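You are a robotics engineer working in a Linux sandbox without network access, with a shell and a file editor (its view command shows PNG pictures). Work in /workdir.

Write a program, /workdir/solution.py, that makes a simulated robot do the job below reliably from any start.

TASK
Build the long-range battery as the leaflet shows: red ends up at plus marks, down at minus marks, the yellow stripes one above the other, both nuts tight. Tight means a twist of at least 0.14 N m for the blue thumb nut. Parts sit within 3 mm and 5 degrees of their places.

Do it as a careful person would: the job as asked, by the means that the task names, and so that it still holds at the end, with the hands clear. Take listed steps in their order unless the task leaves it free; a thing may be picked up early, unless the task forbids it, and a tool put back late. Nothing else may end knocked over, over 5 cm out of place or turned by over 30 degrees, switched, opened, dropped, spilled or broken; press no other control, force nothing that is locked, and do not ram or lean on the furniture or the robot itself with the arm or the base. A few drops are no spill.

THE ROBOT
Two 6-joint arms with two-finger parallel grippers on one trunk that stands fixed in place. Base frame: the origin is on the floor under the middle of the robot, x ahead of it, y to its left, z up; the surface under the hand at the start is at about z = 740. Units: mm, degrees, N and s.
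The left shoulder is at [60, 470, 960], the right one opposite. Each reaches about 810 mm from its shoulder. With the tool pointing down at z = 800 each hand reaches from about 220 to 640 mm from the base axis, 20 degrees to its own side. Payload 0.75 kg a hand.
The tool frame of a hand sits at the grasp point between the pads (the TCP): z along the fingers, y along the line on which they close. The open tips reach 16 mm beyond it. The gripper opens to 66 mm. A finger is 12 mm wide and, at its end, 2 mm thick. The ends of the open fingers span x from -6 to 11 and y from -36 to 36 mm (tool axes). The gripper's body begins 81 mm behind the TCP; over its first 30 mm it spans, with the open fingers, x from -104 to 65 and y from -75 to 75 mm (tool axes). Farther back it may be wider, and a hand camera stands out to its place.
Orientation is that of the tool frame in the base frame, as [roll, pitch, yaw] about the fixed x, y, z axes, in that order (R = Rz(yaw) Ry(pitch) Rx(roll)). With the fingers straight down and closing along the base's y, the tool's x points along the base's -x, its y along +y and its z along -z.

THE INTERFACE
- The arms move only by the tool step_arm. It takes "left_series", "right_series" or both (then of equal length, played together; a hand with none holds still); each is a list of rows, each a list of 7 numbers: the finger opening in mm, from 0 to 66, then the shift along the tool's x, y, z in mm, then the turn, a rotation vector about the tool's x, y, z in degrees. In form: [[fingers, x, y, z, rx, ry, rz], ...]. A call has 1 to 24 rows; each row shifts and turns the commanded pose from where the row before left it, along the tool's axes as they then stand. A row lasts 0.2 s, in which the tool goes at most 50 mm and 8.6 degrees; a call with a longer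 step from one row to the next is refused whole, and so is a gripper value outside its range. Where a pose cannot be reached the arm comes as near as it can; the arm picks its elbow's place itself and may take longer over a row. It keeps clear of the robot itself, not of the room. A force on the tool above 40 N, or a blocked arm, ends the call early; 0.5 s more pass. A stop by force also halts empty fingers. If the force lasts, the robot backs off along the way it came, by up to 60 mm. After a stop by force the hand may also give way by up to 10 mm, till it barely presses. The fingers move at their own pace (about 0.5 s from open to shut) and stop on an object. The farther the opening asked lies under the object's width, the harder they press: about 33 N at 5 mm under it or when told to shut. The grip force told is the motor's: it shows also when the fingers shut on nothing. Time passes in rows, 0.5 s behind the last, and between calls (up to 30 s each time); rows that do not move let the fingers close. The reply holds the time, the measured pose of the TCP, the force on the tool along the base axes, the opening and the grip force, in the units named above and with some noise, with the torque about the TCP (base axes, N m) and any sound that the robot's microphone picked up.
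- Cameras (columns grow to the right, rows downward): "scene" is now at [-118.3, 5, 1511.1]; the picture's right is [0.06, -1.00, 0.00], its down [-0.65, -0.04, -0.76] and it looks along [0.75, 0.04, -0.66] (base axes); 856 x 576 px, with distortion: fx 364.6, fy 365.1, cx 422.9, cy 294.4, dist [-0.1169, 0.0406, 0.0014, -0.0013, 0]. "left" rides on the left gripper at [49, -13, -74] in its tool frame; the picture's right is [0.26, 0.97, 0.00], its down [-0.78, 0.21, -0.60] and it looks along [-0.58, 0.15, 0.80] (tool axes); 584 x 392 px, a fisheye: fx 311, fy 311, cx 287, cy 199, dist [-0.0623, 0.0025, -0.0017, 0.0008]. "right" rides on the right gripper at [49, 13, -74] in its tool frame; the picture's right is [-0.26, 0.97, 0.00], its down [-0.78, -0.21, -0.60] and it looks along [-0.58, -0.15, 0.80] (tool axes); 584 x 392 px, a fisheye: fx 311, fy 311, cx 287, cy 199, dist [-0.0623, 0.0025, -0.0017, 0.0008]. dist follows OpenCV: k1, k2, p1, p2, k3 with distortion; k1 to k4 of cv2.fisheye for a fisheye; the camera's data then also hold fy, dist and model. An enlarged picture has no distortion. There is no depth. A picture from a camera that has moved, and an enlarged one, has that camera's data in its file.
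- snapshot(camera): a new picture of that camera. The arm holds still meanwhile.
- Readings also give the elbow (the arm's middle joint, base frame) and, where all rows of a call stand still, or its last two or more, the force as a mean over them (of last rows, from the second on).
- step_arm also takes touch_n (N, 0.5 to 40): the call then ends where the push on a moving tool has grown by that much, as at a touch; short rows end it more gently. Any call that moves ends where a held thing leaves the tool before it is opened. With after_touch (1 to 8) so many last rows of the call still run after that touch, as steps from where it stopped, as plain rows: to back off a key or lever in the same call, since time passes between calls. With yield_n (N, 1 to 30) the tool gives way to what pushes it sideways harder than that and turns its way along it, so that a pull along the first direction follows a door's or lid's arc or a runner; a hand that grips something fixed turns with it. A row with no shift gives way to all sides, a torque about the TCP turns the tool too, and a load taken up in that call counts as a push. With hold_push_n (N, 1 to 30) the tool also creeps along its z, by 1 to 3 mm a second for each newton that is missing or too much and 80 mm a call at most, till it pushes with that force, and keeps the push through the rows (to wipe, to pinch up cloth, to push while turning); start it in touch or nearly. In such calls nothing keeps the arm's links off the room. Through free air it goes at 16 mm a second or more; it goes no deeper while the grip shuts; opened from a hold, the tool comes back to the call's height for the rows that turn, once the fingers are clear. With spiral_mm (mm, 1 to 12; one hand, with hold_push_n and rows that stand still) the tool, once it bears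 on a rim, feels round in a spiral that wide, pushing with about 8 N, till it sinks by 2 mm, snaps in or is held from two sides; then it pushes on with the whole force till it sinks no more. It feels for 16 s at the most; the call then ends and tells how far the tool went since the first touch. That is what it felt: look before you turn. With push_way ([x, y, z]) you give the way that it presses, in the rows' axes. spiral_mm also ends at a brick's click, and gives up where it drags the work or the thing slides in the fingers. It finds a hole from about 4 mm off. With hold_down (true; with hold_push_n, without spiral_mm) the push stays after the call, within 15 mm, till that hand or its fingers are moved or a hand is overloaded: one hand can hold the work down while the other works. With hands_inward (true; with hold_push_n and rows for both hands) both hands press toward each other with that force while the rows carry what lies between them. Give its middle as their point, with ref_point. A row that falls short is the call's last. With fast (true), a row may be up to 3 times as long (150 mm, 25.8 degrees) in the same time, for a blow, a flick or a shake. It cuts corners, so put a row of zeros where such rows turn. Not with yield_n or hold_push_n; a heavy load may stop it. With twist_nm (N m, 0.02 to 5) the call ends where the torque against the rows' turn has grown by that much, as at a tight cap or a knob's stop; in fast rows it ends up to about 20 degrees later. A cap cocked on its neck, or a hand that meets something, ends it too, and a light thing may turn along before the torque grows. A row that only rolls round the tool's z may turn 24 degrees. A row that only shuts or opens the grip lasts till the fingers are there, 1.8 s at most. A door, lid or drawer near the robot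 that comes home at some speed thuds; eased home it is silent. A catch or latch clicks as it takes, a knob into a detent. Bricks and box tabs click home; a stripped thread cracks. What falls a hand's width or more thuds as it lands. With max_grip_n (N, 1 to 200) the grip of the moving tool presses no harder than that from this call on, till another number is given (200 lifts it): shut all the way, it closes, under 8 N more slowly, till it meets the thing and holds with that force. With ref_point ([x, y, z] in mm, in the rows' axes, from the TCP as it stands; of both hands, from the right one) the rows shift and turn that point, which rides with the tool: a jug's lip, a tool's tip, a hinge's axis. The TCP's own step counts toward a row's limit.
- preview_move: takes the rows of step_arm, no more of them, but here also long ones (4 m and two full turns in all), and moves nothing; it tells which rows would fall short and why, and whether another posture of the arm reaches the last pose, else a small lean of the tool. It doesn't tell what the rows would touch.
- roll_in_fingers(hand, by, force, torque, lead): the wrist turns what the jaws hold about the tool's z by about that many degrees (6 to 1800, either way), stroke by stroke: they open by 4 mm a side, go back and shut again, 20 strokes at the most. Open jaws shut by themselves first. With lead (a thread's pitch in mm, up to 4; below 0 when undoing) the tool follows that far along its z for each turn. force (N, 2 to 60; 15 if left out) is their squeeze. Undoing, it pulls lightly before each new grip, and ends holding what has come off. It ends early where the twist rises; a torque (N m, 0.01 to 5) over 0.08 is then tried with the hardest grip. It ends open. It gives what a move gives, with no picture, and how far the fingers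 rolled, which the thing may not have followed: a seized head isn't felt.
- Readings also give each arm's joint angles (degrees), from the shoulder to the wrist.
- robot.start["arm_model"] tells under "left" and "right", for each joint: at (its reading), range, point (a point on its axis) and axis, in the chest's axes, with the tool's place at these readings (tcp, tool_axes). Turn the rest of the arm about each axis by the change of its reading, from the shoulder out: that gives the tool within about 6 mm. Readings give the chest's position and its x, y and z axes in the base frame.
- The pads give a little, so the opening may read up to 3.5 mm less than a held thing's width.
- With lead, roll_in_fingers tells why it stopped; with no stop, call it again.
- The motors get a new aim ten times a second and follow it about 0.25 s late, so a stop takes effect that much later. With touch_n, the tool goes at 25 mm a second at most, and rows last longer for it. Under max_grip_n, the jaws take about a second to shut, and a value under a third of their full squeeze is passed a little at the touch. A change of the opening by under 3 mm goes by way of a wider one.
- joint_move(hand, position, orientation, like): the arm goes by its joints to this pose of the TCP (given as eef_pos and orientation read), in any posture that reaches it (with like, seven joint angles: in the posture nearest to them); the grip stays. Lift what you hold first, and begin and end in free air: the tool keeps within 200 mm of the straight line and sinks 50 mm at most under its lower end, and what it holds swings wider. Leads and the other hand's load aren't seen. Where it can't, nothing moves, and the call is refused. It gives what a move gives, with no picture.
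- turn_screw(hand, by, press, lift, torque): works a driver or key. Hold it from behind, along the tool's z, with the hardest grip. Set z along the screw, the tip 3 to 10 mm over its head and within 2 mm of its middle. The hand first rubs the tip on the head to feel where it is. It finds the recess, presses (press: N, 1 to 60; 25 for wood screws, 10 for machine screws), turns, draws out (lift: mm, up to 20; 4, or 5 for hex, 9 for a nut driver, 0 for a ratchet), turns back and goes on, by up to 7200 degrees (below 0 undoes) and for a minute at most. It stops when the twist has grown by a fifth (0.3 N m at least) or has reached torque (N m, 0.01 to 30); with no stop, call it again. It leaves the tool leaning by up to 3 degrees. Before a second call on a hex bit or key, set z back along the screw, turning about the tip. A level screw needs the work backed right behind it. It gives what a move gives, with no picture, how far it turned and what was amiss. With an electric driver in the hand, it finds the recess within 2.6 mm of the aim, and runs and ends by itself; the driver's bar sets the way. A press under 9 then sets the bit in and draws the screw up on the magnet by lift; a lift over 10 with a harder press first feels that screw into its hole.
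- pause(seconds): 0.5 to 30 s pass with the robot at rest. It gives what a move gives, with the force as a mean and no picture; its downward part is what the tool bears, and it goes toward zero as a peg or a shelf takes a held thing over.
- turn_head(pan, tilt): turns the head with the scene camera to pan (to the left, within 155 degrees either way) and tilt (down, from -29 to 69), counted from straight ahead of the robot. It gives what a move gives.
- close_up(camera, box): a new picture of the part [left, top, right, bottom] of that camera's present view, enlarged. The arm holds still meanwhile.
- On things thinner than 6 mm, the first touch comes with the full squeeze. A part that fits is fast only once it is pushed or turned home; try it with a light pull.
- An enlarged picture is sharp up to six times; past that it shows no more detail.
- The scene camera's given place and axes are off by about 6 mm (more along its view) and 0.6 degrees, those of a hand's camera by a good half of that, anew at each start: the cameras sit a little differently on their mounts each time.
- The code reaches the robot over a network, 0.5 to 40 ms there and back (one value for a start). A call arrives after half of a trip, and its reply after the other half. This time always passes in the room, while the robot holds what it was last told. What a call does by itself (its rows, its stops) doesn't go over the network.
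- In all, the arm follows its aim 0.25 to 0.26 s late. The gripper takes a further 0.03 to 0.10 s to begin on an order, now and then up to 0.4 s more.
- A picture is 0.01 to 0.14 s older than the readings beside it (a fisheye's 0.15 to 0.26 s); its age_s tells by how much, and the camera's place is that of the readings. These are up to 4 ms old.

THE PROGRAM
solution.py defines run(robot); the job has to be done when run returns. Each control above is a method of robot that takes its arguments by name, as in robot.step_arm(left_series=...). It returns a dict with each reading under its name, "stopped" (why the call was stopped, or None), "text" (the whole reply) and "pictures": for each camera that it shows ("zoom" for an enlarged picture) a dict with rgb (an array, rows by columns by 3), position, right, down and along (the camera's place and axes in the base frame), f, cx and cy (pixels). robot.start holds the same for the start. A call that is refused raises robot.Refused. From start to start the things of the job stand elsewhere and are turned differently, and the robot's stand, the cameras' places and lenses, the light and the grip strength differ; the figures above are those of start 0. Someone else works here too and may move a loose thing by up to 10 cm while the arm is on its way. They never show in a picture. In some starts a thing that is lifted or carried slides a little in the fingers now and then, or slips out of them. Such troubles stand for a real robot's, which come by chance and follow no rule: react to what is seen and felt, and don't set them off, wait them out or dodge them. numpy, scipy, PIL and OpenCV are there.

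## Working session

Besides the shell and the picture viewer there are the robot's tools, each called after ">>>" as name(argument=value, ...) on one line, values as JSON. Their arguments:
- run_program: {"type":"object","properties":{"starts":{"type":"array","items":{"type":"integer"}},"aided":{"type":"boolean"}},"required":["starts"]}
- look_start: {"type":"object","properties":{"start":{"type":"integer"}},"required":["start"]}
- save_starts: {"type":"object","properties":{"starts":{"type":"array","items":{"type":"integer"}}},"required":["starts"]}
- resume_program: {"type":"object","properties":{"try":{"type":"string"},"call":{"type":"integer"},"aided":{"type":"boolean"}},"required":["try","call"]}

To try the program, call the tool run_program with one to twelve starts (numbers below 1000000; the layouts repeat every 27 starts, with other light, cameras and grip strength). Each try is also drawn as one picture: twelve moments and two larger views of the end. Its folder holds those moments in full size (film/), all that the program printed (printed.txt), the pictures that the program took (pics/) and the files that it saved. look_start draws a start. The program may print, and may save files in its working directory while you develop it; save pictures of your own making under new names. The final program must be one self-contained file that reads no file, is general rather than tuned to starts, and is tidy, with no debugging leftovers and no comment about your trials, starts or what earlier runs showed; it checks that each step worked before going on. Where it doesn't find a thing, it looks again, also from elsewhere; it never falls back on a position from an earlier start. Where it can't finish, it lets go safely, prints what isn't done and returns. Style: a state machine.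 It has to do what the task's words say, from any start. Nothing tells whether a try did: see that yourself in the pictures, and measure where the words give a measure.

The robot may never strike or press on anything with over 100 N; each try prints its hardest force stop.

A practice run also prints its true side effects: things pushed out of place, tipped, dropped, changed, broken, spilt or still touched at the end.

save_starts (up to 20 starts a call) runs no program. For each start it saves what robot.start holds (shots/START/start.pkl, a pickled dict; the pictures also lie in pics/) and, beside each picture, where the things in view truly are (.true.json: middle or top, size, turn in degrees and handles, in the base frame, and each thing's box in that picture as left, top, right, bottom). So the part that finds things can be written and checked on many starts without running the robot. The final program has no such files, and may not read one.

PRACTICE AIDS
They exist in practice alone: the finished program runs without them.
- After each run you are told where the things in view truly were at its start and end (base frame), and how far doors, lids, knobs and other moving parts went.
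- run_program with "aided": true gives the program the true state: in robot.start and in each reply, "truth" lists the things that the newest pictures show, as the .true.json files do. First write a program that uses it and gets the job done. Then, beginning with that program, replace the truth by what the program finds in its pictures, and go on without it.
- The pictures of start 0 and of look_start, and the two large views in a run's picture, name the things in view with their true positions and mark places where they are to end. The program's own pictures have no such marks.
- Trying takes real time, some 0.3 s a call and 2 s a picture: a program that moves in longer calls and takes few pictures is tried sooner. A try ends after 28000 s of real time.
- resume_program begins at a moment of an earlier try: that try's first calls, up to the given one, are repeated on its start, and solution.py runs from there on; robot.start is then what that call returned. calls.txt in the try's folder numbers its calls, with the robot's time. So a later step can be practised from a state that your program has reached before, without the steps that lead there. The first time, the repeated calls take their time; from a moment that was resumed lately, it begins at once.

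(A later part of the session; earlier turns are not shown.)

>>> run_program(starts=[50,51,52,53,54,55,56,57,59,60,61,70])

```text
start 50: the program ran to its end; ended at 1220 s after 903 calls; force stops 0; side effects: none; picture: runs/060_start50/film.png
truly, at the start (base frame, mm): cell holder middle [385.0, 32.0, 784.0], turned 6.0 degrees; teal cell middle [526.0, 194.0, 775.0], turned -41.0 degrees; teal cell middle [418.0, -174.0, 780.0], turned -104.0 degrees; teal cell middle [516.0, 44.0, 775.0], turned 47.0 degrees; teal cell middle [438.0, -93.0, 780.0], turned -104.0 degrees; teal cell middle [510.0, 143.0, 775.0], turned -33.0 degrees; teal cell middle [470.0, 215.0, 780.0], turned -89.0 degrees; contact lid middle [356.0, 350.0, 751.0], turned 38.0 degrees; blue thumb nut middle [472.0, -238.0, 747.0], turned -73.0 degrees; blue thumb nut middle [434.0, -293.0, 747.0], turned 76.0 degrees; cell rack middle [469.0, 257.0, 750.0], turned -89.0 degrees; cell rack middle [428.0, -134.0, 750.0], turned -104.0 degrees; leaflet middle [689.0, 4.0, 873.0], turned -85.0 degrees
truly, at the end (base frame, mm): cell holder middle [303.0, -54.0, 784.0], turned 55.0 degrees; teal cell middle [321.0, -66.0, 779.0], turned -128.0 degrees; teal cell middle [335.0, -46.0, 779.0], turned -81.0 degrees; teal cell middle [270.0, -61.0, 779.0], turned -48.0 degrees; teal cell middle [306.0, -87.0, 779.0], turned -96.0 degrees; teal cell middle [299.0, -21.0, 779.0], turned -98.0 degrees; teal cell middle [285.0, -41.0, 779.0], turned 175.0 degrees; contact lid middle [303.0, -53.0, 825.0], turned 55.0 degrees; blue thumb nut middle [267.0, -89.0, 827.0], turned 80.0 degrees; blue thumb nut middle [323.0, -9.0, 827.0], turned 168.0 degrees; flight stack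 plate middle [403.0, -698.0, 751.0], turned -87.0 degrees; cell rack middle [469.0, 258.0, 750.0], turned -90.0 degrees; blue motor arm middle [405.0, -781.0, 760.0], turned 4.0 degrees; cell rack middle [425.0, -137.0, 750.0], turned -105.0 degrees
carry: stopped in row 3 (left hand): the held thing left the tool; the commanded pose is now the measured one
red-up cell built in
red-up cell built in
red-up cell built in
red-down cell built in
red-down cell built in
red-down cell built in
lid built in
nut built in
nut run down by 2049 degrees
nut built in
nut run down by 2049 degrees
nut tightened with up to 0.24 N m
nut tightened with up to 0.20 N m
the battery is built

start 51: the program ran to its end; ended at 1365 s after 1053 calls; force stops 0; side effects: none; picture: runs/060_start51/film.png
truly, at the start (base frame, mm): cell holder middle [575.0, -45.0, 784.0], turned -166.0 degrees; teal cell middle [589.0, 71.0, 775.0], turned -39.0 degrees; teal cell middle [430.0, -69.0, 780.0], turned -85.0 degrees; teal cell middle [319.0, 163.0, 775.0], turned -59.0 degrees; teal cell middle [422.0, 15.0, 780.0], turned -85.0 degrees; teal cell middle [274.0, 191.0, 775.0], turned -115.0 degrees; teal cell middle [469.0, 168.0, 780.0], turned -93.0 degrees; contact lid middle [610.0, 439.0, 751.0], turned -128.0 degrees; blue thumb nut middle [289.0, -101.0, 747.0], turned -46.0 degrees; blue thumb nut middle [511.0, -309.0, 747.0], turned -92.0 degrees; cell rack middle [471.0, 210.0, 750.0], turned -93.0 degrees; cell rack middle [426.0, -27.0, 750.0], turned -85.0 degrees
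truly, at the end (base frame, mm): cell holder middle [321.0, -46.0, 784.0], turned -157.0 degrees; teal cell middle [306.0, -75.0, 779.0], turned 177.0 degrees; teal cell middle [330.0, -66.0, 779.0], turned -99.0 degrees; teal cell middle [352.0, -56.0, 779.0], turned -141.0 degrees; teal cell middle [290.0, -35.0, 779.0], turned 173.0 degrees; teal cell middle [312.0, -25.0, 779.0], turned 162.0 degrees; teal cell middle [335.0, -16.0, 779.0], turned 144.0 degrees; contact lid middle [321.0, -46.0, 825.0], turned -157.0 degrees; blue thumb nut middle [370.0, -35.0, 827.0], turned -156.0 degrees; blue thumb nut middle [279.0, -73.0, 827.0], turned 36.0 degrees; flight stack plate middle [403.0, -748.0, 751.0], turned -87.0 degrees; cell rack middle [471.0, 211.0, 750.0], turned -94.0 degrees; blue motor arm middle [405.0, -831.0, 760.0], turned 4.0 degrees
red-up cell built in
red-up cell built in
red-up cell built in
red-down cell built in
red-down cell built in
red-down cell built in
lid built in
nut built in
nut run down by 2049 degrees
nut built in
nut run down by 2049 degrees
nut tightened with up to 0.18 N m
tighten: the holder is not where it was
nut tightened with up to 0.17 N m
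the battery is built

start 52: the program ran to its end; ended at 1354 s after 1059 calls; force stops 0; side effects: none; picture: runs/060_start52/film.png
truly, at the start (base frame, mm): cell holder middle [540.0, 186.0, 784.0], turned 155.0 degrees; teal cell middle [428.0, 291.0, 775.0], turned -32.0 degrees; teal cell middle [377.0, 80.0, 780.0], turned -90.0 degrees; teal cell middle [434.0, 210.0, 775.0], turned -128.0 degrees; teal cell middle [377.0, 164.0, 780.0], turned -90.0 degrees; teal cell middle [558.0, 494.0, 775.0], turned -47.0 degrees; teal cell middle [580.0, 327.0, 780.0], turned -84.0 degrees; contact lid middle [568.0, 630.0, 751.0], turned -1.0 degrees; blue thumb nut middle [484.0, -121.0, 747.0], turned 134.0 degrees; blue thumb nut middle [512.0, -222.0, 747.0], turned -103.0 degrees; cell rack middle [377.0, 122.0, 750.0], turned -90.0 degrees; cell rack middle [576.0, 369.0, 750.0], turned -84.0 degrees
truly, at the end (base frame, mm): cell holder middle [313.0, -92.0, 784.0], turned 27.0 degrees; teal cell middle [326.0, -62.0, 779.0], turned -172.0 degrees; teal cell middle [301.0, -123.0, 779.0], turned 59.0 degrees; teal cell middle [281.0, -84.0, 779.0], turned 152.0 degrees; teal cell middle [345.0, -100.0, 779.0], turned 177.0 degrees; teal cell middle [323.0, -111.0, 779.0], turned -157.0 degrees; teal cell middle [304.0, -73.0, 779.0], turned 132.0 degrees; contact lid middle [313.0, -92.0, 825.0], turned 26.0 degrees; blue thumb nut middle [265.0, -106.0, 827.0], turned -164.0 degrees; blue thumb nut middle [353.0, -62.0, 827.0], turned 0.0 degrees; flight stack plate middle [403.0, -598.0, 751.0], turned -87.0 degrees; blue motor arm middle [405.0, -681.0, 760.0], turned 4.0 degrees; red motor arm middle [400.0, -753.0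, 760.0], turned 2.0 degrees; cell rack middle [575.0, 370.0, 750.0], turned -85.0 degrees; green camera mount middle [543.0, -724.0, 753.0], turned -94.0 degrees
red-up cell built in
red-up cell built in
red-up cell built in
red-down cell built in
red-down cell built in
red-down cell built in
lid built in
nut built in
nut run down by 2048 degrees
nut built in
nut run down by 2049 degrees
nut tightened with up to 0.17 N m
nut tightened with up to 0.19 N m
the battery is built

start 53: the program ran to its end; ended at 1078 s after 793 calls; force stops 0; side effects: none; picture: runs/060_start53/film.png
truly, at the start (base frame, mm): cell holder middle [345.0, 217.0, 784.0], turned -93.0 degrees; teal cell middle [414.0, -74.0, 775.0], turned -143.0 degrees; teal cell middle [581.0, -105.0, 780.0], turned -60.0 degrees; teal cell middle [474.0, 31.0, 775.0], turned -18.0 degrees; teal cell middle [539.0, -33.0, 780.0], turned -60.0 degrees; teal cell middle [479.0, 127.0, 775.0], turned -168.0 degrees; teal cell middle [489.0, 195.0, 780.0], turned -112.0 degrees; contact lid middle [512.0, 503.0, 751.0], turned 37.0 degrees; blue thumb nut middle [373.0, -154.0, 747.0], turned -134.0 degrees; blue thumb nut middle [467.0, -272.0, 747.0], turned 130.0 degrees; cell rack middle [560.0, -69.0, 750.0], turned -60.0 degrees; cell rack middle [505.0, 234.0, 750.0], turned -112.0 degrees
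truly, at the end (base frame, mm): cell holder middle [290.0, -38.0, 784.0], turned 34.0 degrees; teal cell middle [302.0, -56.0, 779.0], turned 176.0 degrees; teal cell middle [278.0, -20.0, 779.0], turned -56.0 degrees; teal cell middle [257.0, -34.0, 779.0], turned -104.0 degrees; teal cell middle [323.0, -42.0, 779.0], turned -70.0 degrees; teal cell middle [299.0, -6.0, 779.0], turned 74.0 degrees; teal cell middle [282.0, -70.0, 779.0], turned 139.0 degrees; contact lid middle [290.0, -38.0, 825.0], turned 34.0 degrees; blue thumb nut middle [244.0, -58.0, 827.0], turned -86.0 degrees; blue thumb nut middle [326.0, -3.0, 827.0], turned -138.0 degrees; flight stack plate middle [403.0, -648.0, 751.0], turned -87.0 degrees; blue motor arm middle [405.0, -731.0, 760.0], turned 4.0 degrees; red motor arm middle [400.0, -803.0, 760.0], turned 2.0 degrees; cell rack middle [504.0, 234.0, 750.0], turned -112.0 degrees; green camera mount middle [543.0, -774.0, 753.0], turned -94.0 degrees
red-up cell built in
red-up cell built in
red-up cell built in
red-down cell built in
red-down cell built in
red-down cell built in
lid built in
nut built in
nut run down by 2049 degrees
nut built in
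nut run down by 2049 degrees
nut tightened with up to 0.20 N m
nut tightened with up to 0.24 N m
the battery is built

start 54: the program ran to its end; ended at 1139 s after 802 calls; force stops 0; side effects: none; picture: runs/060_start54/film.png
truly, at the start (base frame, mm): cell holder middle [559.0, 0.0, 784.0], turned -148.0 degrees; teal cell middle [456.0, 40.0, 775.0], turned -110.0 degrees; teal cell middle [320.0, -43.0, 780.0], turned -125.0 degrees; teal cell middle [594.0, 200.0, 775.0], turned 113.0 degrees; teal cell middle [369.0, 26.0, 780.0], turned -125.0 degrees; teal cell middle [576.0, 271.0, 775.0], turned -139.0 degrees; teal cell middle [400.0, 206.0, 780.0], turned -61.0 degrees; contact lid middle [563.0, 441.0, 751.0], turned 102.0 degrees; blue thumb nut middle [459.0, -111.0, 747.0], turned 9.0 degrees; blue thumb nut middle [404.0, -144.0, 747.0], turned 75.0 degrees; cell rack middle [379.0, 243.0, 750.0], turned -61.0 degrees; cell rack middle [344.0, -9.0, 750.0], turned -125.0 degrees; leaflet middle [767.0, 148.0, 873.0], turned -93.0 degrees
truly, at the end (base frame, mm): cell holder middle [311.0, -194.0, 784.0], turned -148.0 degrees; teal cell middle [302.0, -226.0, 779.0], turned 28.0 degrees; teal cell middle [278.0, -189.0, 779.0], turned -148.0 degrees; teal cell middle [299.0, -175.0, 779.0], turned -35.0 degrees; teal cell middle [323.0, -212.0, 779.0], turned -149.0 degrees; teal cell middle [344.0, -199.0, 779.0], turned 75.0 degrees; teal cell middle [320.0, -162.0, 779.0], turned 78.0 degrees; contact lid middle [311.0, -194.0, 825.0], turned -147.0 degrees; blue thumb nut middle [357.0, -175.0, 827.0], turned 166.0 degrees; blue thumb nut middle [274.0, -228.0, 827.0], turned 129.0 degrees; flight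 stack plate middle [403.0, -698.0, 751.0], turned -87.0 degrees; cell rack middle [378.0, 245.0, 750.0], turned -62.0 degrees; blue motor arm middle [405.0, -781.0, 760.0], turned 4.0 degrees; red motor arm middle [400.0, -853.0, 760.0], turned 2.0 degrees
red-up cell built in
red-up cell built in
red-up cell built in
red-down cell built in
red-down cell built in
red-down cell built in
lid built in
nut built in
nut run down by 2049 degrees
nut built in
nut run down by 2048 degrees
nut tightened with up to 0.22 N m
nut tightened with up to 0.24 N m
the battery is built

start 55: the program ran to its end; ended at 1384 s after 1050 calls; force stops 0; side effects: none; picture: runs/060_start55/film.png
truly, at the start (base frame, mm): cell holder middle [541.0, 38.0, 784.0], turned 16.0 degrees; teal cell middle [332.0, -186.0, 775.0], turned -66.0 degrees; teal cell middle [371.0, -77.0, 780.0], turned -65.0 degrees; teal cell middle [358.0, 296.0, 775.0], turned -29.0 degrees; teal cell middle [335.0, -1.0, 780.0], turned -65.0 degrees; teal cell middle [590.0, 142.0, 775.0], turned 123.0 degrees; teal cell middle [476.0, 163.0, 780.0], turned -103.0 degrees; contact lid middle [602.0, 494.0, 751.0], turned -89.0 degrees; blue thumb nut middle [630.0, -71.0, 747.0], turned -178.0 degrees; blue thumb nut middle [552.0, -200.0, 747.0], turned -46.0 degrees; cell rack middle [353.0, -39.0, 750.0], turned -65.0 degrees; cell rack middle [485.0, 204.0, 750.0], turned -103.0 degrees
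truly, at the end (base frame, mm): cell holder middle [346.0, 152.0, 784.0], turned -34.0 degrees; teal cell middle [334.0, 133.0, 779.0], turned 36.0 degrees; teal cell middle [355.0, 119.0, 779.0], turned -33.0 degrees; teal cell middle [337.0, 183.0, 779.0], turned -17.0 degrees; teal cell middle [358.0, 170.0, 779.0], turned -34.0 degrees; teal cell middle [379.0, 156.0, 779.0], turned 102.0 degrees; teal cell middle [313.0, 147.0, 779.0], turned -108.0 degrees; contact lid middle [346.0, 152.0, 825.0], turned -33.0 degrees; blue thumb nut middle [310.0, 186.0, 827.0], turned -75.0 degrees; blue thumb nut middle [392.0, 132.0, 827.0], turned 152.0 degrees; flight stack plate middle [403.0, -698.0, 751.0], turned -87.0 degrees; blue motor arm middle [405.0, -781.0, 760.0], turned 4.0 degrees; cell rack middle [484.0, 205.0, 750.0], turned -104.0 degrees
red-up cell built in
red-up cell built in
red-up cell built in
red-down cell built in
red-down cell built in
red-down cell built in
lid built in
nut built in
nut run down by 2049 degrees
nut built in
nut run down by 2049 degrees
nut tightened with up to 0.24 N m
nut tightened with up to 0.20 N m
the battery is built

start 56: the program ran to its end; ended at 1412 s after 985 calls; force stops 0; side effects: none; picture: runs/060_start56/film.png
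truly, at the start (base frame, mm): cell holder middle [557.0, 11.0, 784.0], turned 21.0 degrees; teal cell middle [457.0, -303.0, 775.0], turned 72.0 degrees; teal cell middle [524.0, -215.0, 780.0], turned -59.0 degrees; teal cell middle [709.0, 270.0, 775.0], turned -4.0 degrees; teal cell middle [481.0, -143.0, 780.0], turned -59.0 degrees; teal cell middle [398.0, 24.0, 775.0], turned -122.0 degrees; teal cell middle [471.0, 140.0, 780.0], turned -90.0 degrees; contact lid middle [423.0, 441.0, 751.0], turned -90.0 degrees; blue thumb nut middle [530.0, -80.0, 747.0], turned 113.0 degrees; blue thumb nut middle [602.0, -305.0, 747.0], turned -91.0 degrees; cell rack middle [471.0, 182.0, 750.0], turned -90.0 degrees; cell rack middle [503.0, -179.0, 750.0], turned -59.0 degrees
truly, at the end (base frame, mm): cell holder middle [298.0, -11.0, 784.0], turned -89.0 degrees; teal cell middle [276.0, -12.0, 779.0], turned 102.0 degrees; teal cell middle [320.0, -11.0, 779.0], turned 1.0 degrees; teal cell middle [321.0, -36.0, 779.0], turned -94.0 degrees; teal cell middle [277.0, -36.0, 779.0], turned -14.0 degrees; teal cell middle [320.0, 14.0, 779.0], turned -138.0 degrees; teal cell middle [276.0, 14.0, 779.0], turned -149.0 degrees; contact lid middle [367.0, 52.0, 762.0], turned -59.0 degrees; blue thumb nut middle [530.0, -80.0, 747.0], turned 113.0 degrees; blue thumb nut middle [602.0, -305.0, 747.0], turned -91.0 degrees; flight stack plate middle [453.0, -748.0, 751.0], turned -87.0 degrees; cell rack middle [471.0, 183.0, 750.0], turned -91.0 degrees; blue motor arm middle [455.0, -831.0, 760.0], turned 4.0 degrees; cell rack middle [501.0, -181.0, 750.0], turned -59.0 degrees
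red-up cell built in
red-up cell built in
red-up cell built in
red-down cell built in
red-down cell built in
red-down cell built in
carry: stopped in row 15 (left hand): the held thing left the tool; the commanded pose is now the measured one
search: no lid is to be seen
search: no lid is to be seen
search: no lid is to be seen
search: no lid is to be seen
search: no lid is to be seen
search: no lid is to be seen
search: no lid is to be seen
search: no lid is to be seen
search: no lid is to be seen
search: no lid is to be seen
search: no lid is to be seen
not done: building a lid in, building a nut in, building a nut in, tightening the nuts

start 57: the program ran to its end; ended at 1149 s after 824 calls; force stops 0; side effects: none; picture: runs/060_start57/film.png
truly, at the start (base frame, mm): cell holder middle [548.0, 39.0, 784.0], turned -81.0 degrees; teal cell middle [347.0, -283.0, 775.0], turned -118.0 degrees; teal cell middle [364.0, -126.0, 780.0], turned -112.0 degrees; teal cell middle [399.0, 244.0, 775.0], turned -43.0 degrees; teal cell middle [396.0, -48.0, 780.0], turned -112.0 degrees; teal cell middle [505.0, 154.0, 775.0], turned -152.0 degrees; teal cell middle [521.0, 256.0, 780.0], turned -78.0 degrees; contact lid middle [692.0, 362.0, 751.0], turned -149.0 degrees; blue thumb nut middle [606.0, -155.0, 747.0], turned -146.0 degrees; blue thumb nut middle [471.0, -268.0, 747.0], turned -6.0 degrees; cell rack middle [380.0, -87.0, 750.0], turned -112.0 degrees; cell rack middle [512.0, 297.0, 750.0], turned -78.0 degrees
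truly, at the end (base frame, mm): cell holder middle [314.0, 49.0, 784.0], turned -114.0 degrees; teal cell middle [324.0, 18.0, 779.0], turned -112.0 degrees; teal cell middle [284.0, 35.0, 779.0], turned -100.0 degrees; teal cell middle [294.0, 58.0, 779.0], turned -82.0 degrees; teal cell middle [334.0, 40.0, 779.0], turned -100.0 degrees; teal cell middle [345.0, 63.0, 779.0], turned 154.0 degrees; teal cell middle [304.0, 81.0, 779.0], turned -172.0 degrees; contact lid middle [314.0, 49.0, 825.0], turned -114.0 degrees; blue thumb nut middle [343.0, 90.0, 827.0], turned -83.0 degrees; blue thumb nut middle [302.0, 1.0, 827.0], turned -106.0 degrees; flight stack plate middle [403.0, -698.0, 751.0], turned -87.0 degrees; cell rack middle [512.0, 298.0, 750.0], turned -79.0 degrees; blue motor arm middle [405.0, -781.0, 760.0], turned 4.0 degrees; red motor arm middle [400.0, -853.0, 760.0], turned 2.0 degrees
red-up cell built in
red-up cell built in
red-up cell built in
red-down cell built in
red-down cell built in
red-down cell built in
fetch: the fingers did not get round the lid
lid built in
nut built in
nut run down by 2049 degrees
nut built in
nut run down by 2049 degrees
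tighten: the holder is not where it was
nut tightened with up to 0.25 N m
nut tightened with up to 0.28 N m
the battery is built

start 59: the program ran to its end; ended at 1353 s after 1044 calls; force stops 0; side effects: none; picture: runs/060_start59/film.png
truly, at the start (base frame, mm): cell holder middle [396.0, 113.0, 784.0], turned 9.0 degrees; teal cell middle [502.0, 45.0, 775.0], turned 144.0 degrees; teal cell middle [435.0, -93.0, 780.0], turned -90.0 degrees; teal cell middle [369.0, 440.0, 775.0], turned 26.0 degrees; teal cell middle [435.0, -9.0, 780.0], turned -90.0 degrees; teal cell middle [587.0, -51.0, 775.0], turned 170.0 degrees; teal cell middle [616.0, 123.0, 780.0], turned -87.0 degrees; contact lid middle [544.0, 457.0, 751.0], turned -78.0 degrees; blue thumb nut middle [402.0, -199.0, 747.0], turned 153.0 degrees; blue thumb nut middle [514.0, -199.0, 747.0], turned 101.0 degrees; cell rack middle [435.0, -51.0, 750.0], turned -90.0 degrees; cell rack middle [613.0, 165.0, 750.0], turned -87.0 degrees
truly, at the end (base frame, mm): cell holder middle [287.0, -51.0, 784.0], turned -148.0 degrees; teal cell middle [277.0, -83.0, 779.0], turned 41.0 degrees; teal cell middle [298.0, -70.0, 779.0], turned -103.0 degrees; teal cell middle [319.0, -56.0, 779.0], turned -77.0 degrees; teal cell middle [297.0, -19.0, 779.0], turned -118.0 degrees; teal cell middle [275.0, -32.0, 779.0], turned 22.0 degrees; teal cell middle [254.0, -46.0, 779.0], turned 154.0 degrees; contact lid middle [287.0, -51.0, 825.0], turned -148.0 degrees; blue thumb nut middle [333.0, -33.0, 827.0], turned 3.0 degrees; blue thumb nut middle [250.0, -84.0, 827.0], turned -22.0 degrees; flight stack plate middle [403.0, -698.0, 751.0], turned -87.0 degrees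; blue motor arm middle [405.0, -781.0, 760.0], turned 4.0 degrees; red motor arm middle [400.0, -853.0, 760.0], turned 2.0 degrees
red-up cell built in
red-up cell built in
red-up cell built in
red-down cell built in
red-down cell built in
red-down cell built in
fetch: the lid is not where it was
lid built in
nut built in
nut run down by 2048 degrees
nut built in
nut run down by 2049 degrees
nut tightened with up to 0.22 N m
nut tightened with up to 0.18 N m
the battery is built

start 60: the program ran to its end; ended at 1125 s after 833 calls; force stops 0; side effects: none; picture: runs/060_start60/film.png
truly, at the start (base frame, mm): cell holder middle [520.0, 77.0, 784.0], turned 178.0 degrees; teal cell middle [359.0, 95.0, 775.0], turned 127.0 degrees; teal cell middle [439.0, -115.0, 780.0], turned -54.0 degrees; teal cell middle [445.0, 155.0, 775.0], turned -176.0 degrees; teal cell middle [389.0, -47.0, 780.0], turned -54.0 degrees; teal cell middle [435.0, 361.0, 775.0], turned 20.0 degrees; teal cell middle [517.0, 217.0, 780.0], turned -92.0 degrees; contact lid middle [517.0, 482.0, 751.0], turned -5.0 degrees; blue thumb nut middle [528.0, -186.0, 747.0], turned 155.0 degrees; blue thumb nut middle [479.0, -307.0, 747.0], turned 35.0 degrees; cell rack middle [414.0, -81.0, 750.0], turned -54.0 degrees; cell rack middle [518.0, 259.0, 750.0], turned -92.0 degrees; leaflet middle [751.0, 70.0, 873.0], turned -103.0 degrees
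truly, at the end (base frame, mm): cell holder middle [253.0, -35.0, 784.0], turned 50.0 degrees; teal cell middle [252.0, -2.0, 779.0], turned 29.0 degrees; teal cell middle [286.0, -29.0, 779.0], turned -40.0 degrees; teal cell middle [220.0, -40.0, 779.0], turned 115.0 degrees; teal cell middle [254.0, -68.0, 779.0], turned -55.0 degrees; teal cell middle [270.0, -48.0, 779.0], turned -65.0 degrees; teal cell middle [236.0, -21.0, 779.0], turned 172.0 degrees; contact lid middle [253.0, -34.0, 825.0], turned 50.0 degrees; blue thumb nut middle [278.0, 9.0, 827.0], turned -87.0 degrees; blue thumb nut middle [215.0, -67.0, 827.0], turned -170.0 degrees; flight stack plate middle [403.0, -698.0, 751.0], turned -87.0 degrees; blue motor arm middle [405.0, -781.0, 760.0], turned 4.0 degrees; cell rack middle [517.0, 260.0, 750.0], turned -92.0 degrees
red-up cell built in
red-up cell built in
red-up cell built in
red-down cell built in
red-down cell built in
red-down cell built in
lid built in
nut built in
nut run down by 2049 degrees
nut built in
nut run down by 2049 degrees
nut tightened with up to 0.21 N m
nut tightened with up to 0.28 N m
the battery is built

start 61: the program ran to its end; ended at 1115 s after 800 calls; force stops 0; side effects: none; picture: runs/060_start61/film.png
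truly, at the start (base frame, mm): cell holder middle [292.0, 150.0, 784.0], turned -104.0 degrees; teal cell middle [396.0, 73.0, 775.0], turned -20.0 degrees; teal cell middle [484.0, -142.0, 780.0], turned -74.0 degrees; teal cell middle [466.0, 266.0, 775.0], turned 78.0 degrees; teal cell middle [461.0, -61.0, 780.0], turned -74.0 degrees; teal cell middle [562.0, -31.0, 775.0], turned 22.0 degrees; teal cell middle [389.0, 180.0, 780.0], turned -99.0 degrees; contact lid middle [516.0, 389.0, 751.0], turned 13.0 degrees; blue thumb nut middle [587.0, -301.0, 747.0], turned -60.0 degrees; blue thumb nut middle [401.0, -278.0, 747.0], turned 20.0 degrees; cell rack middle [395.0, 222.0, 750.0], turned -99.0 degrees; cell rack middle [473.0, -102.0, 750.0], turned -74.0 degrees
truly, at the end (base frame, mm): cell holder middle [302.0, -60.0, 784.0], turned 31.0 degrees; teal cell middle [269.0, -54.0, 779.0], turned -79.0 degrees; teal cell middle [292.0, -92.0, 779.0], turned -74.0 degrees; teal cell middle [312.0, -29.0, 779.0], turned -56.0 degrees; teal cell middle [334.0, -66.0, 779.0], turned -90.0 degrees; teal cell middle [313.0, -79.0, 779.0], turned 68.0 degrees; teal cell middle [290.0, -42.0, 779.0], turned 152.0 degrees; contact lid middle [302.0, -60.0, 825.0], turned 31.0 degrees; blue thumb nut middle [255.0, -78.0, 827.0], turned -101.0 degrees; blue thumb nut middle [339.0, -28.0, 827.0], turned 139.0 degrees; flight stack plate middle [403.0, -698.0, 751.0], turned -87.0 degrees; cell rack middle [395.0, 222.0, 750.0], turned -99.0 degrees; blue motor arm middle [405.0, -781.0, 760.0], turned 4.0 degrees
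red-up cell built in
red-up cell built in
red-up cell built in
red-down cell built in
red-down cell built in
red-down cell built in
lid built in
nut built in
nut run down by 2049 degrees
nut built in
nut run down by 2049 degrees
nut tightened with up to 0.17 N m
nut tightened with up to 0.24 N m
the battery is built

start 70: the program ran to its end; ended at 1072 s after 779 calls; force stops 0; side effects: none; picture: runs/060_start70/film.png
truly, at the start (base frame, mm): cell holder middle [575.0, -76.0, 784.0], turned 134.0 degrees; teal cell middle [412.0, -119.0, 775.0], turned 17.0 degrees; teal cell middle [418.0, -37.0, 780.0], turned -84.0 degrees; teal cell middle [651.0, 339.0, 775.0], turned 12.0 degrees; teal cell middle [409.0, 47.0, 780.0], turned -84.0 degrees; teal cell middle [596.0, 151.0, 775.0], turned 144.0 degrees; teal cell middle [464.0, 142.0, 780.0], turned -123.0 degrees; contact lid middle [408.0, 500.0, 751.0], turned -55.0 degrees; blue thumb nut middle [476.0, -187.0, 747.0], turned -117.0 degrees; blue thumb nut middle [575.0, -205.0, 747.0], turned 6.0 degrees; cell rack middle [413.0, 5.0, 750.0], turned -84.0 degrees; cell rack middle [487.0, 178.0, 750.0], turned -123.0 degrees
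truly, at the end (base frame, mm): cell holder middle [269.0, -27.0, 784.0], turned 77.0 degrees; teal cell middle [253.0, 2.0, 779.0], turned 19.0 degrees; teal cell middle [248.0, -22.0, 779.0], turned -58.0 degrees; teal cell middle [242.0, -46.0, 779.0], turned -47.0 degrees; teal cell middle [296.0, -7.0, 779.0], turned -133.0 degrees; teal cell middle [291.0, -32.0, 779.0], turned 100.0 degrees; teal cell middle [285.0, -56.0, 779.0], turned 167.0 degrees; contact lid middle [269.0, -27.0, 825.0], turned 77.0 degrees; blue thumb nut middle [271.0, 23.0, 827.0], turned 142.0 degrees; blue thumb nut middle [249.0, -73.0, 827.0], turned 10.0 degrees; flight stack plate middle [453.0, -648.0, 751.0], turned -87.0 degrees; blue motor arm middle [455.0, -731.0, 760.0], turned 4.0 degrees; red motor arm middle [450.0, -803.0, 760.0], turned 2.0 degrees; cell rack middle [487.0, 178.0, 750.0], turned -123.0 degrees
red-up cell built in
red-up cell built in
red-up cell built in
red-down cell built in
red-down cell built in
red-down cell built in
lid built in
nut built in
nut run down by 2049 degrees
nut built in
nut run down by 2049 degrees
nut tightened with up to 0.30 N m
nut tightened with up to 0.24 N m
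the battery is built
```

```bash
cd /workdir; ls runs/060_start56/pics | grep png | tr '\n' ' ' | cut -c1-1800; echo; ls runs/060_start56/film
```

```text
000_left.png 000_right.png 000_scene.png 004_zoom.png 009_zoom.png 011_scene.png 012_zoom.png 013_zoom.png 019_zoom.png 023_zoom.png 027_zoom.png 036_zoom.png 039_zoom.png 049_zoom.png 062_zoom.png 063_zoom.png 069_zoom.png 073_zoom.png 078_zoom.png 086_zoom.png 090_zoom.png 099_zoom.png 1003_zoom.png 1009_zoom.png 1015_zoom.png 101_zoom.png 1021_zoom.png 1027_zoom.png 1033_zoom.png 1041_zoom.png 105_zoom.png 109_zoom.png 126_zoom.png 131_zoom.png 132_zoom.png 138_zoom.png 141_zoom.png 146_zoom.png 154_zoom.png 157_zoom.png 166_zoom.png 168_zoom.png 171_zoom.png 175_zoom.png 191_zoom.png 198_zoom.png 206_zoom.png 210_zoom.png 211_zoom.png 216_zoom.png 219_zoom.png 228_zoom.png 230_zoom.png 233_zoom.png 237_zoom.png 252_zoom.png 260_zoom.png 264_zoom.png 265_zoom.png 269_zoom.png 273_zoom.png 281_zoom.png 283_zoom.png 286_zoom.png 291_zoom.png 296_zoom.png 303_zoom.png 308_zoom.png 309_zoom.png 313_zoom.png 316_zoom.png 325_zoom.png 327_zoom.png 330_zoom.png 334_zoom.png 348_zoom.png 355_zoom.png 359_zoom.png 360_zoom.png 365_zoom.png 368_zoom.png 376_zoom.png 378_zoom.png 381_zoom.png 385_zoom.png 398_zoom.png 402_zoom.png 403_zoom.png 407_zoom.png 411_zoom.png 422_zoom.png 423_zoom.png 426_zoom.png 430_zoom.png 436_zoom.png 442_zoom.png 449_zoom.png 454_zoom.png 460_zoom.png 466_zoom.png 474_zoom.png 479_zoom.png 480_zoom.png 483_zoom.png 486_zoom.png 493_zoom.png 499_zoom.png 505_zoom.png 512_zoom.png 518_zoom.png 524_zoom.png 531_zoom.png 537_zoom.png 538_zoom.png 541_zoom.png 544_zoom.png 550_zoom.png 556_zoom.png 562_zoom.png 569_zoom.png 575_zoom.png 581_zoom.png 589_zoom.png 594_zoom.png 595_zoom.png 598_zoom.png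 601_zoom.png 607_zoom.png 613_zoom.png 620_zoom.png 626_zoom.png 632_zoom.png 638_zoom.png 646_zoom.png 651_zoom.png 652_zoom.png 655_zoom.png 658_zoom.

00_0s.png
01_43s.png
02_108s.png
03_153s.png
04_242s.png
05_338s.png
06_516s.png
07_708s.png
08_873s.png
09_1024s.png
10_1261s.png
11_1412s.png
```

View /workdir/runs/060_start56/film.png

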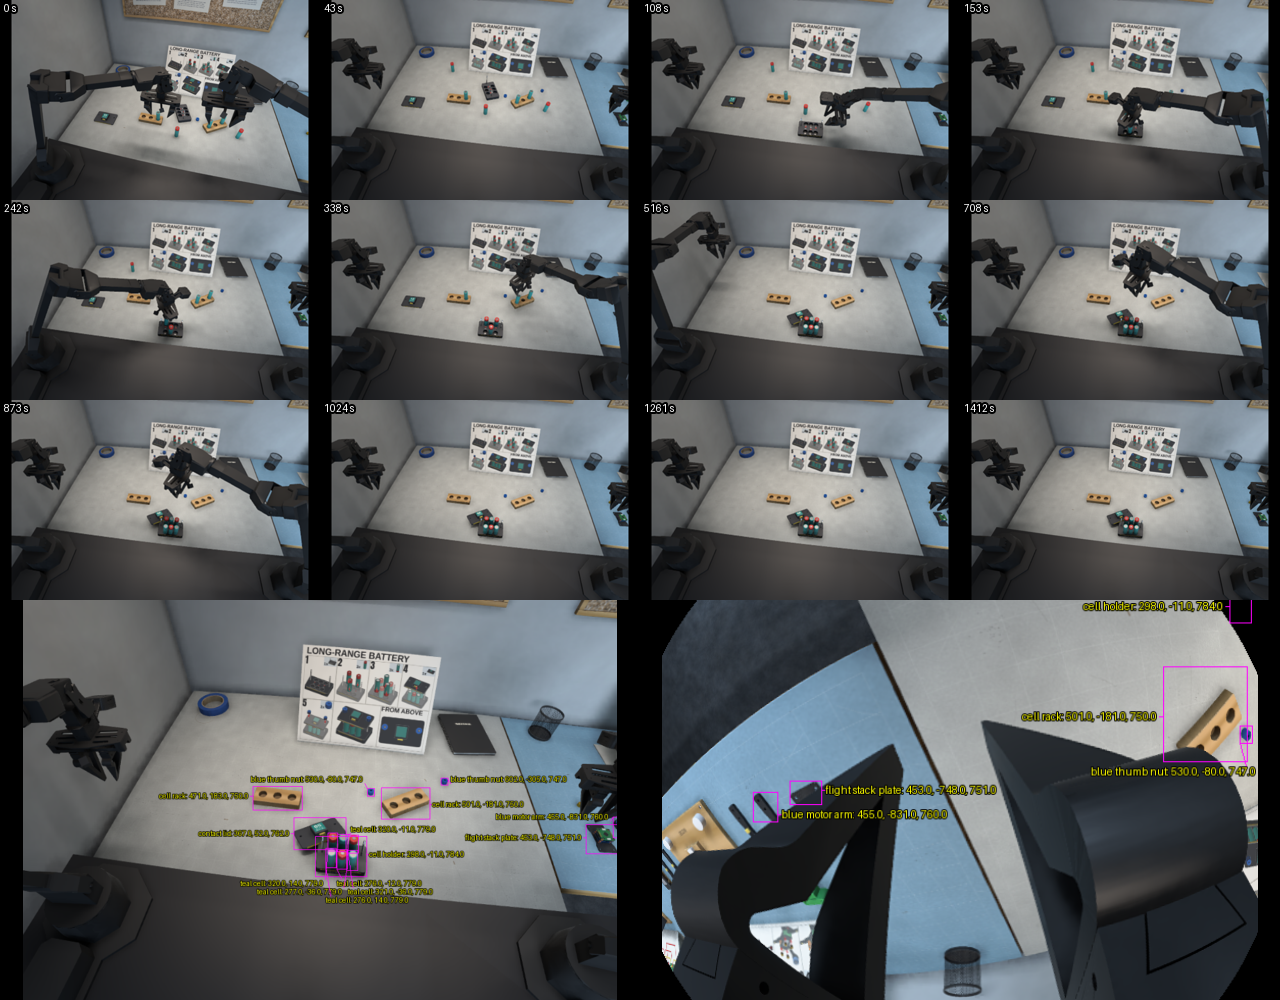

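```bash
cd /workdir; cmp solution.py solution_060.py && echo same; wc -l solution.py; ls src; grep -n "def " src/g_job.py | head -150
```

```text
same
1903 solution.py
a_geom.py
b_vision.py
c_shapes.py
d_scene.py
e_arm.py
f_plan.py
g_job.py
20:def building_order(plus):
30:    def __init__(self, robot):
51:    def run(self):
67:    def steps(self):
73:    def things(self):
79:    def surplus(self, kind):
83:    def top(self):
86:    def assembly(self):
96:    def planner(self, *arms):
99:    def nearest_arm(self, place):
104:    def go_over(self, arm, tool, least):
128:    def park(self, arm):
137:    def park_both(self):
145:    def scene_view(self, points):
151:    def closer_looks(self):
161:    def sight(self, kind, guess, search):
177:    def sight_load(self):
188:    def sight_holder(self, search, least=0.4, guesses=()):
203:    def stand_off(self):
209:    def find_on_top(self, kind):
232:    def prepare(self):
240:    def survey(self):
260:    def search(self):
278:    def choose(self):
309:    def calibrate(self):
340:    def fetch(self):
363:    def carry(self):
372:    def set_down(self):
385:    def let_go(self):
391:    def insert(self):
395:        def tool(z):
398:        def height():
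429:    def review(self):
441:    def note_built(self, part):
452:    def start_nut(self):
461:    def turned_along(self, since):
465:    def lay_stroke(self):
478:    def over_nut(self):
486:    def nut_miss(self):
491:    def steady(self):
512:    def reach_nut(self):
527:    def follow_holder(self):
535:    def release_nut(self):
539:    def regrip(self):
560:    def leave_nut(self):
566:    def run_down(self):
577:    def tighten(self):
604:    def inspect(self):
613:    def recover(self):
629:    def give_up(self):
647:def run(robot):
```

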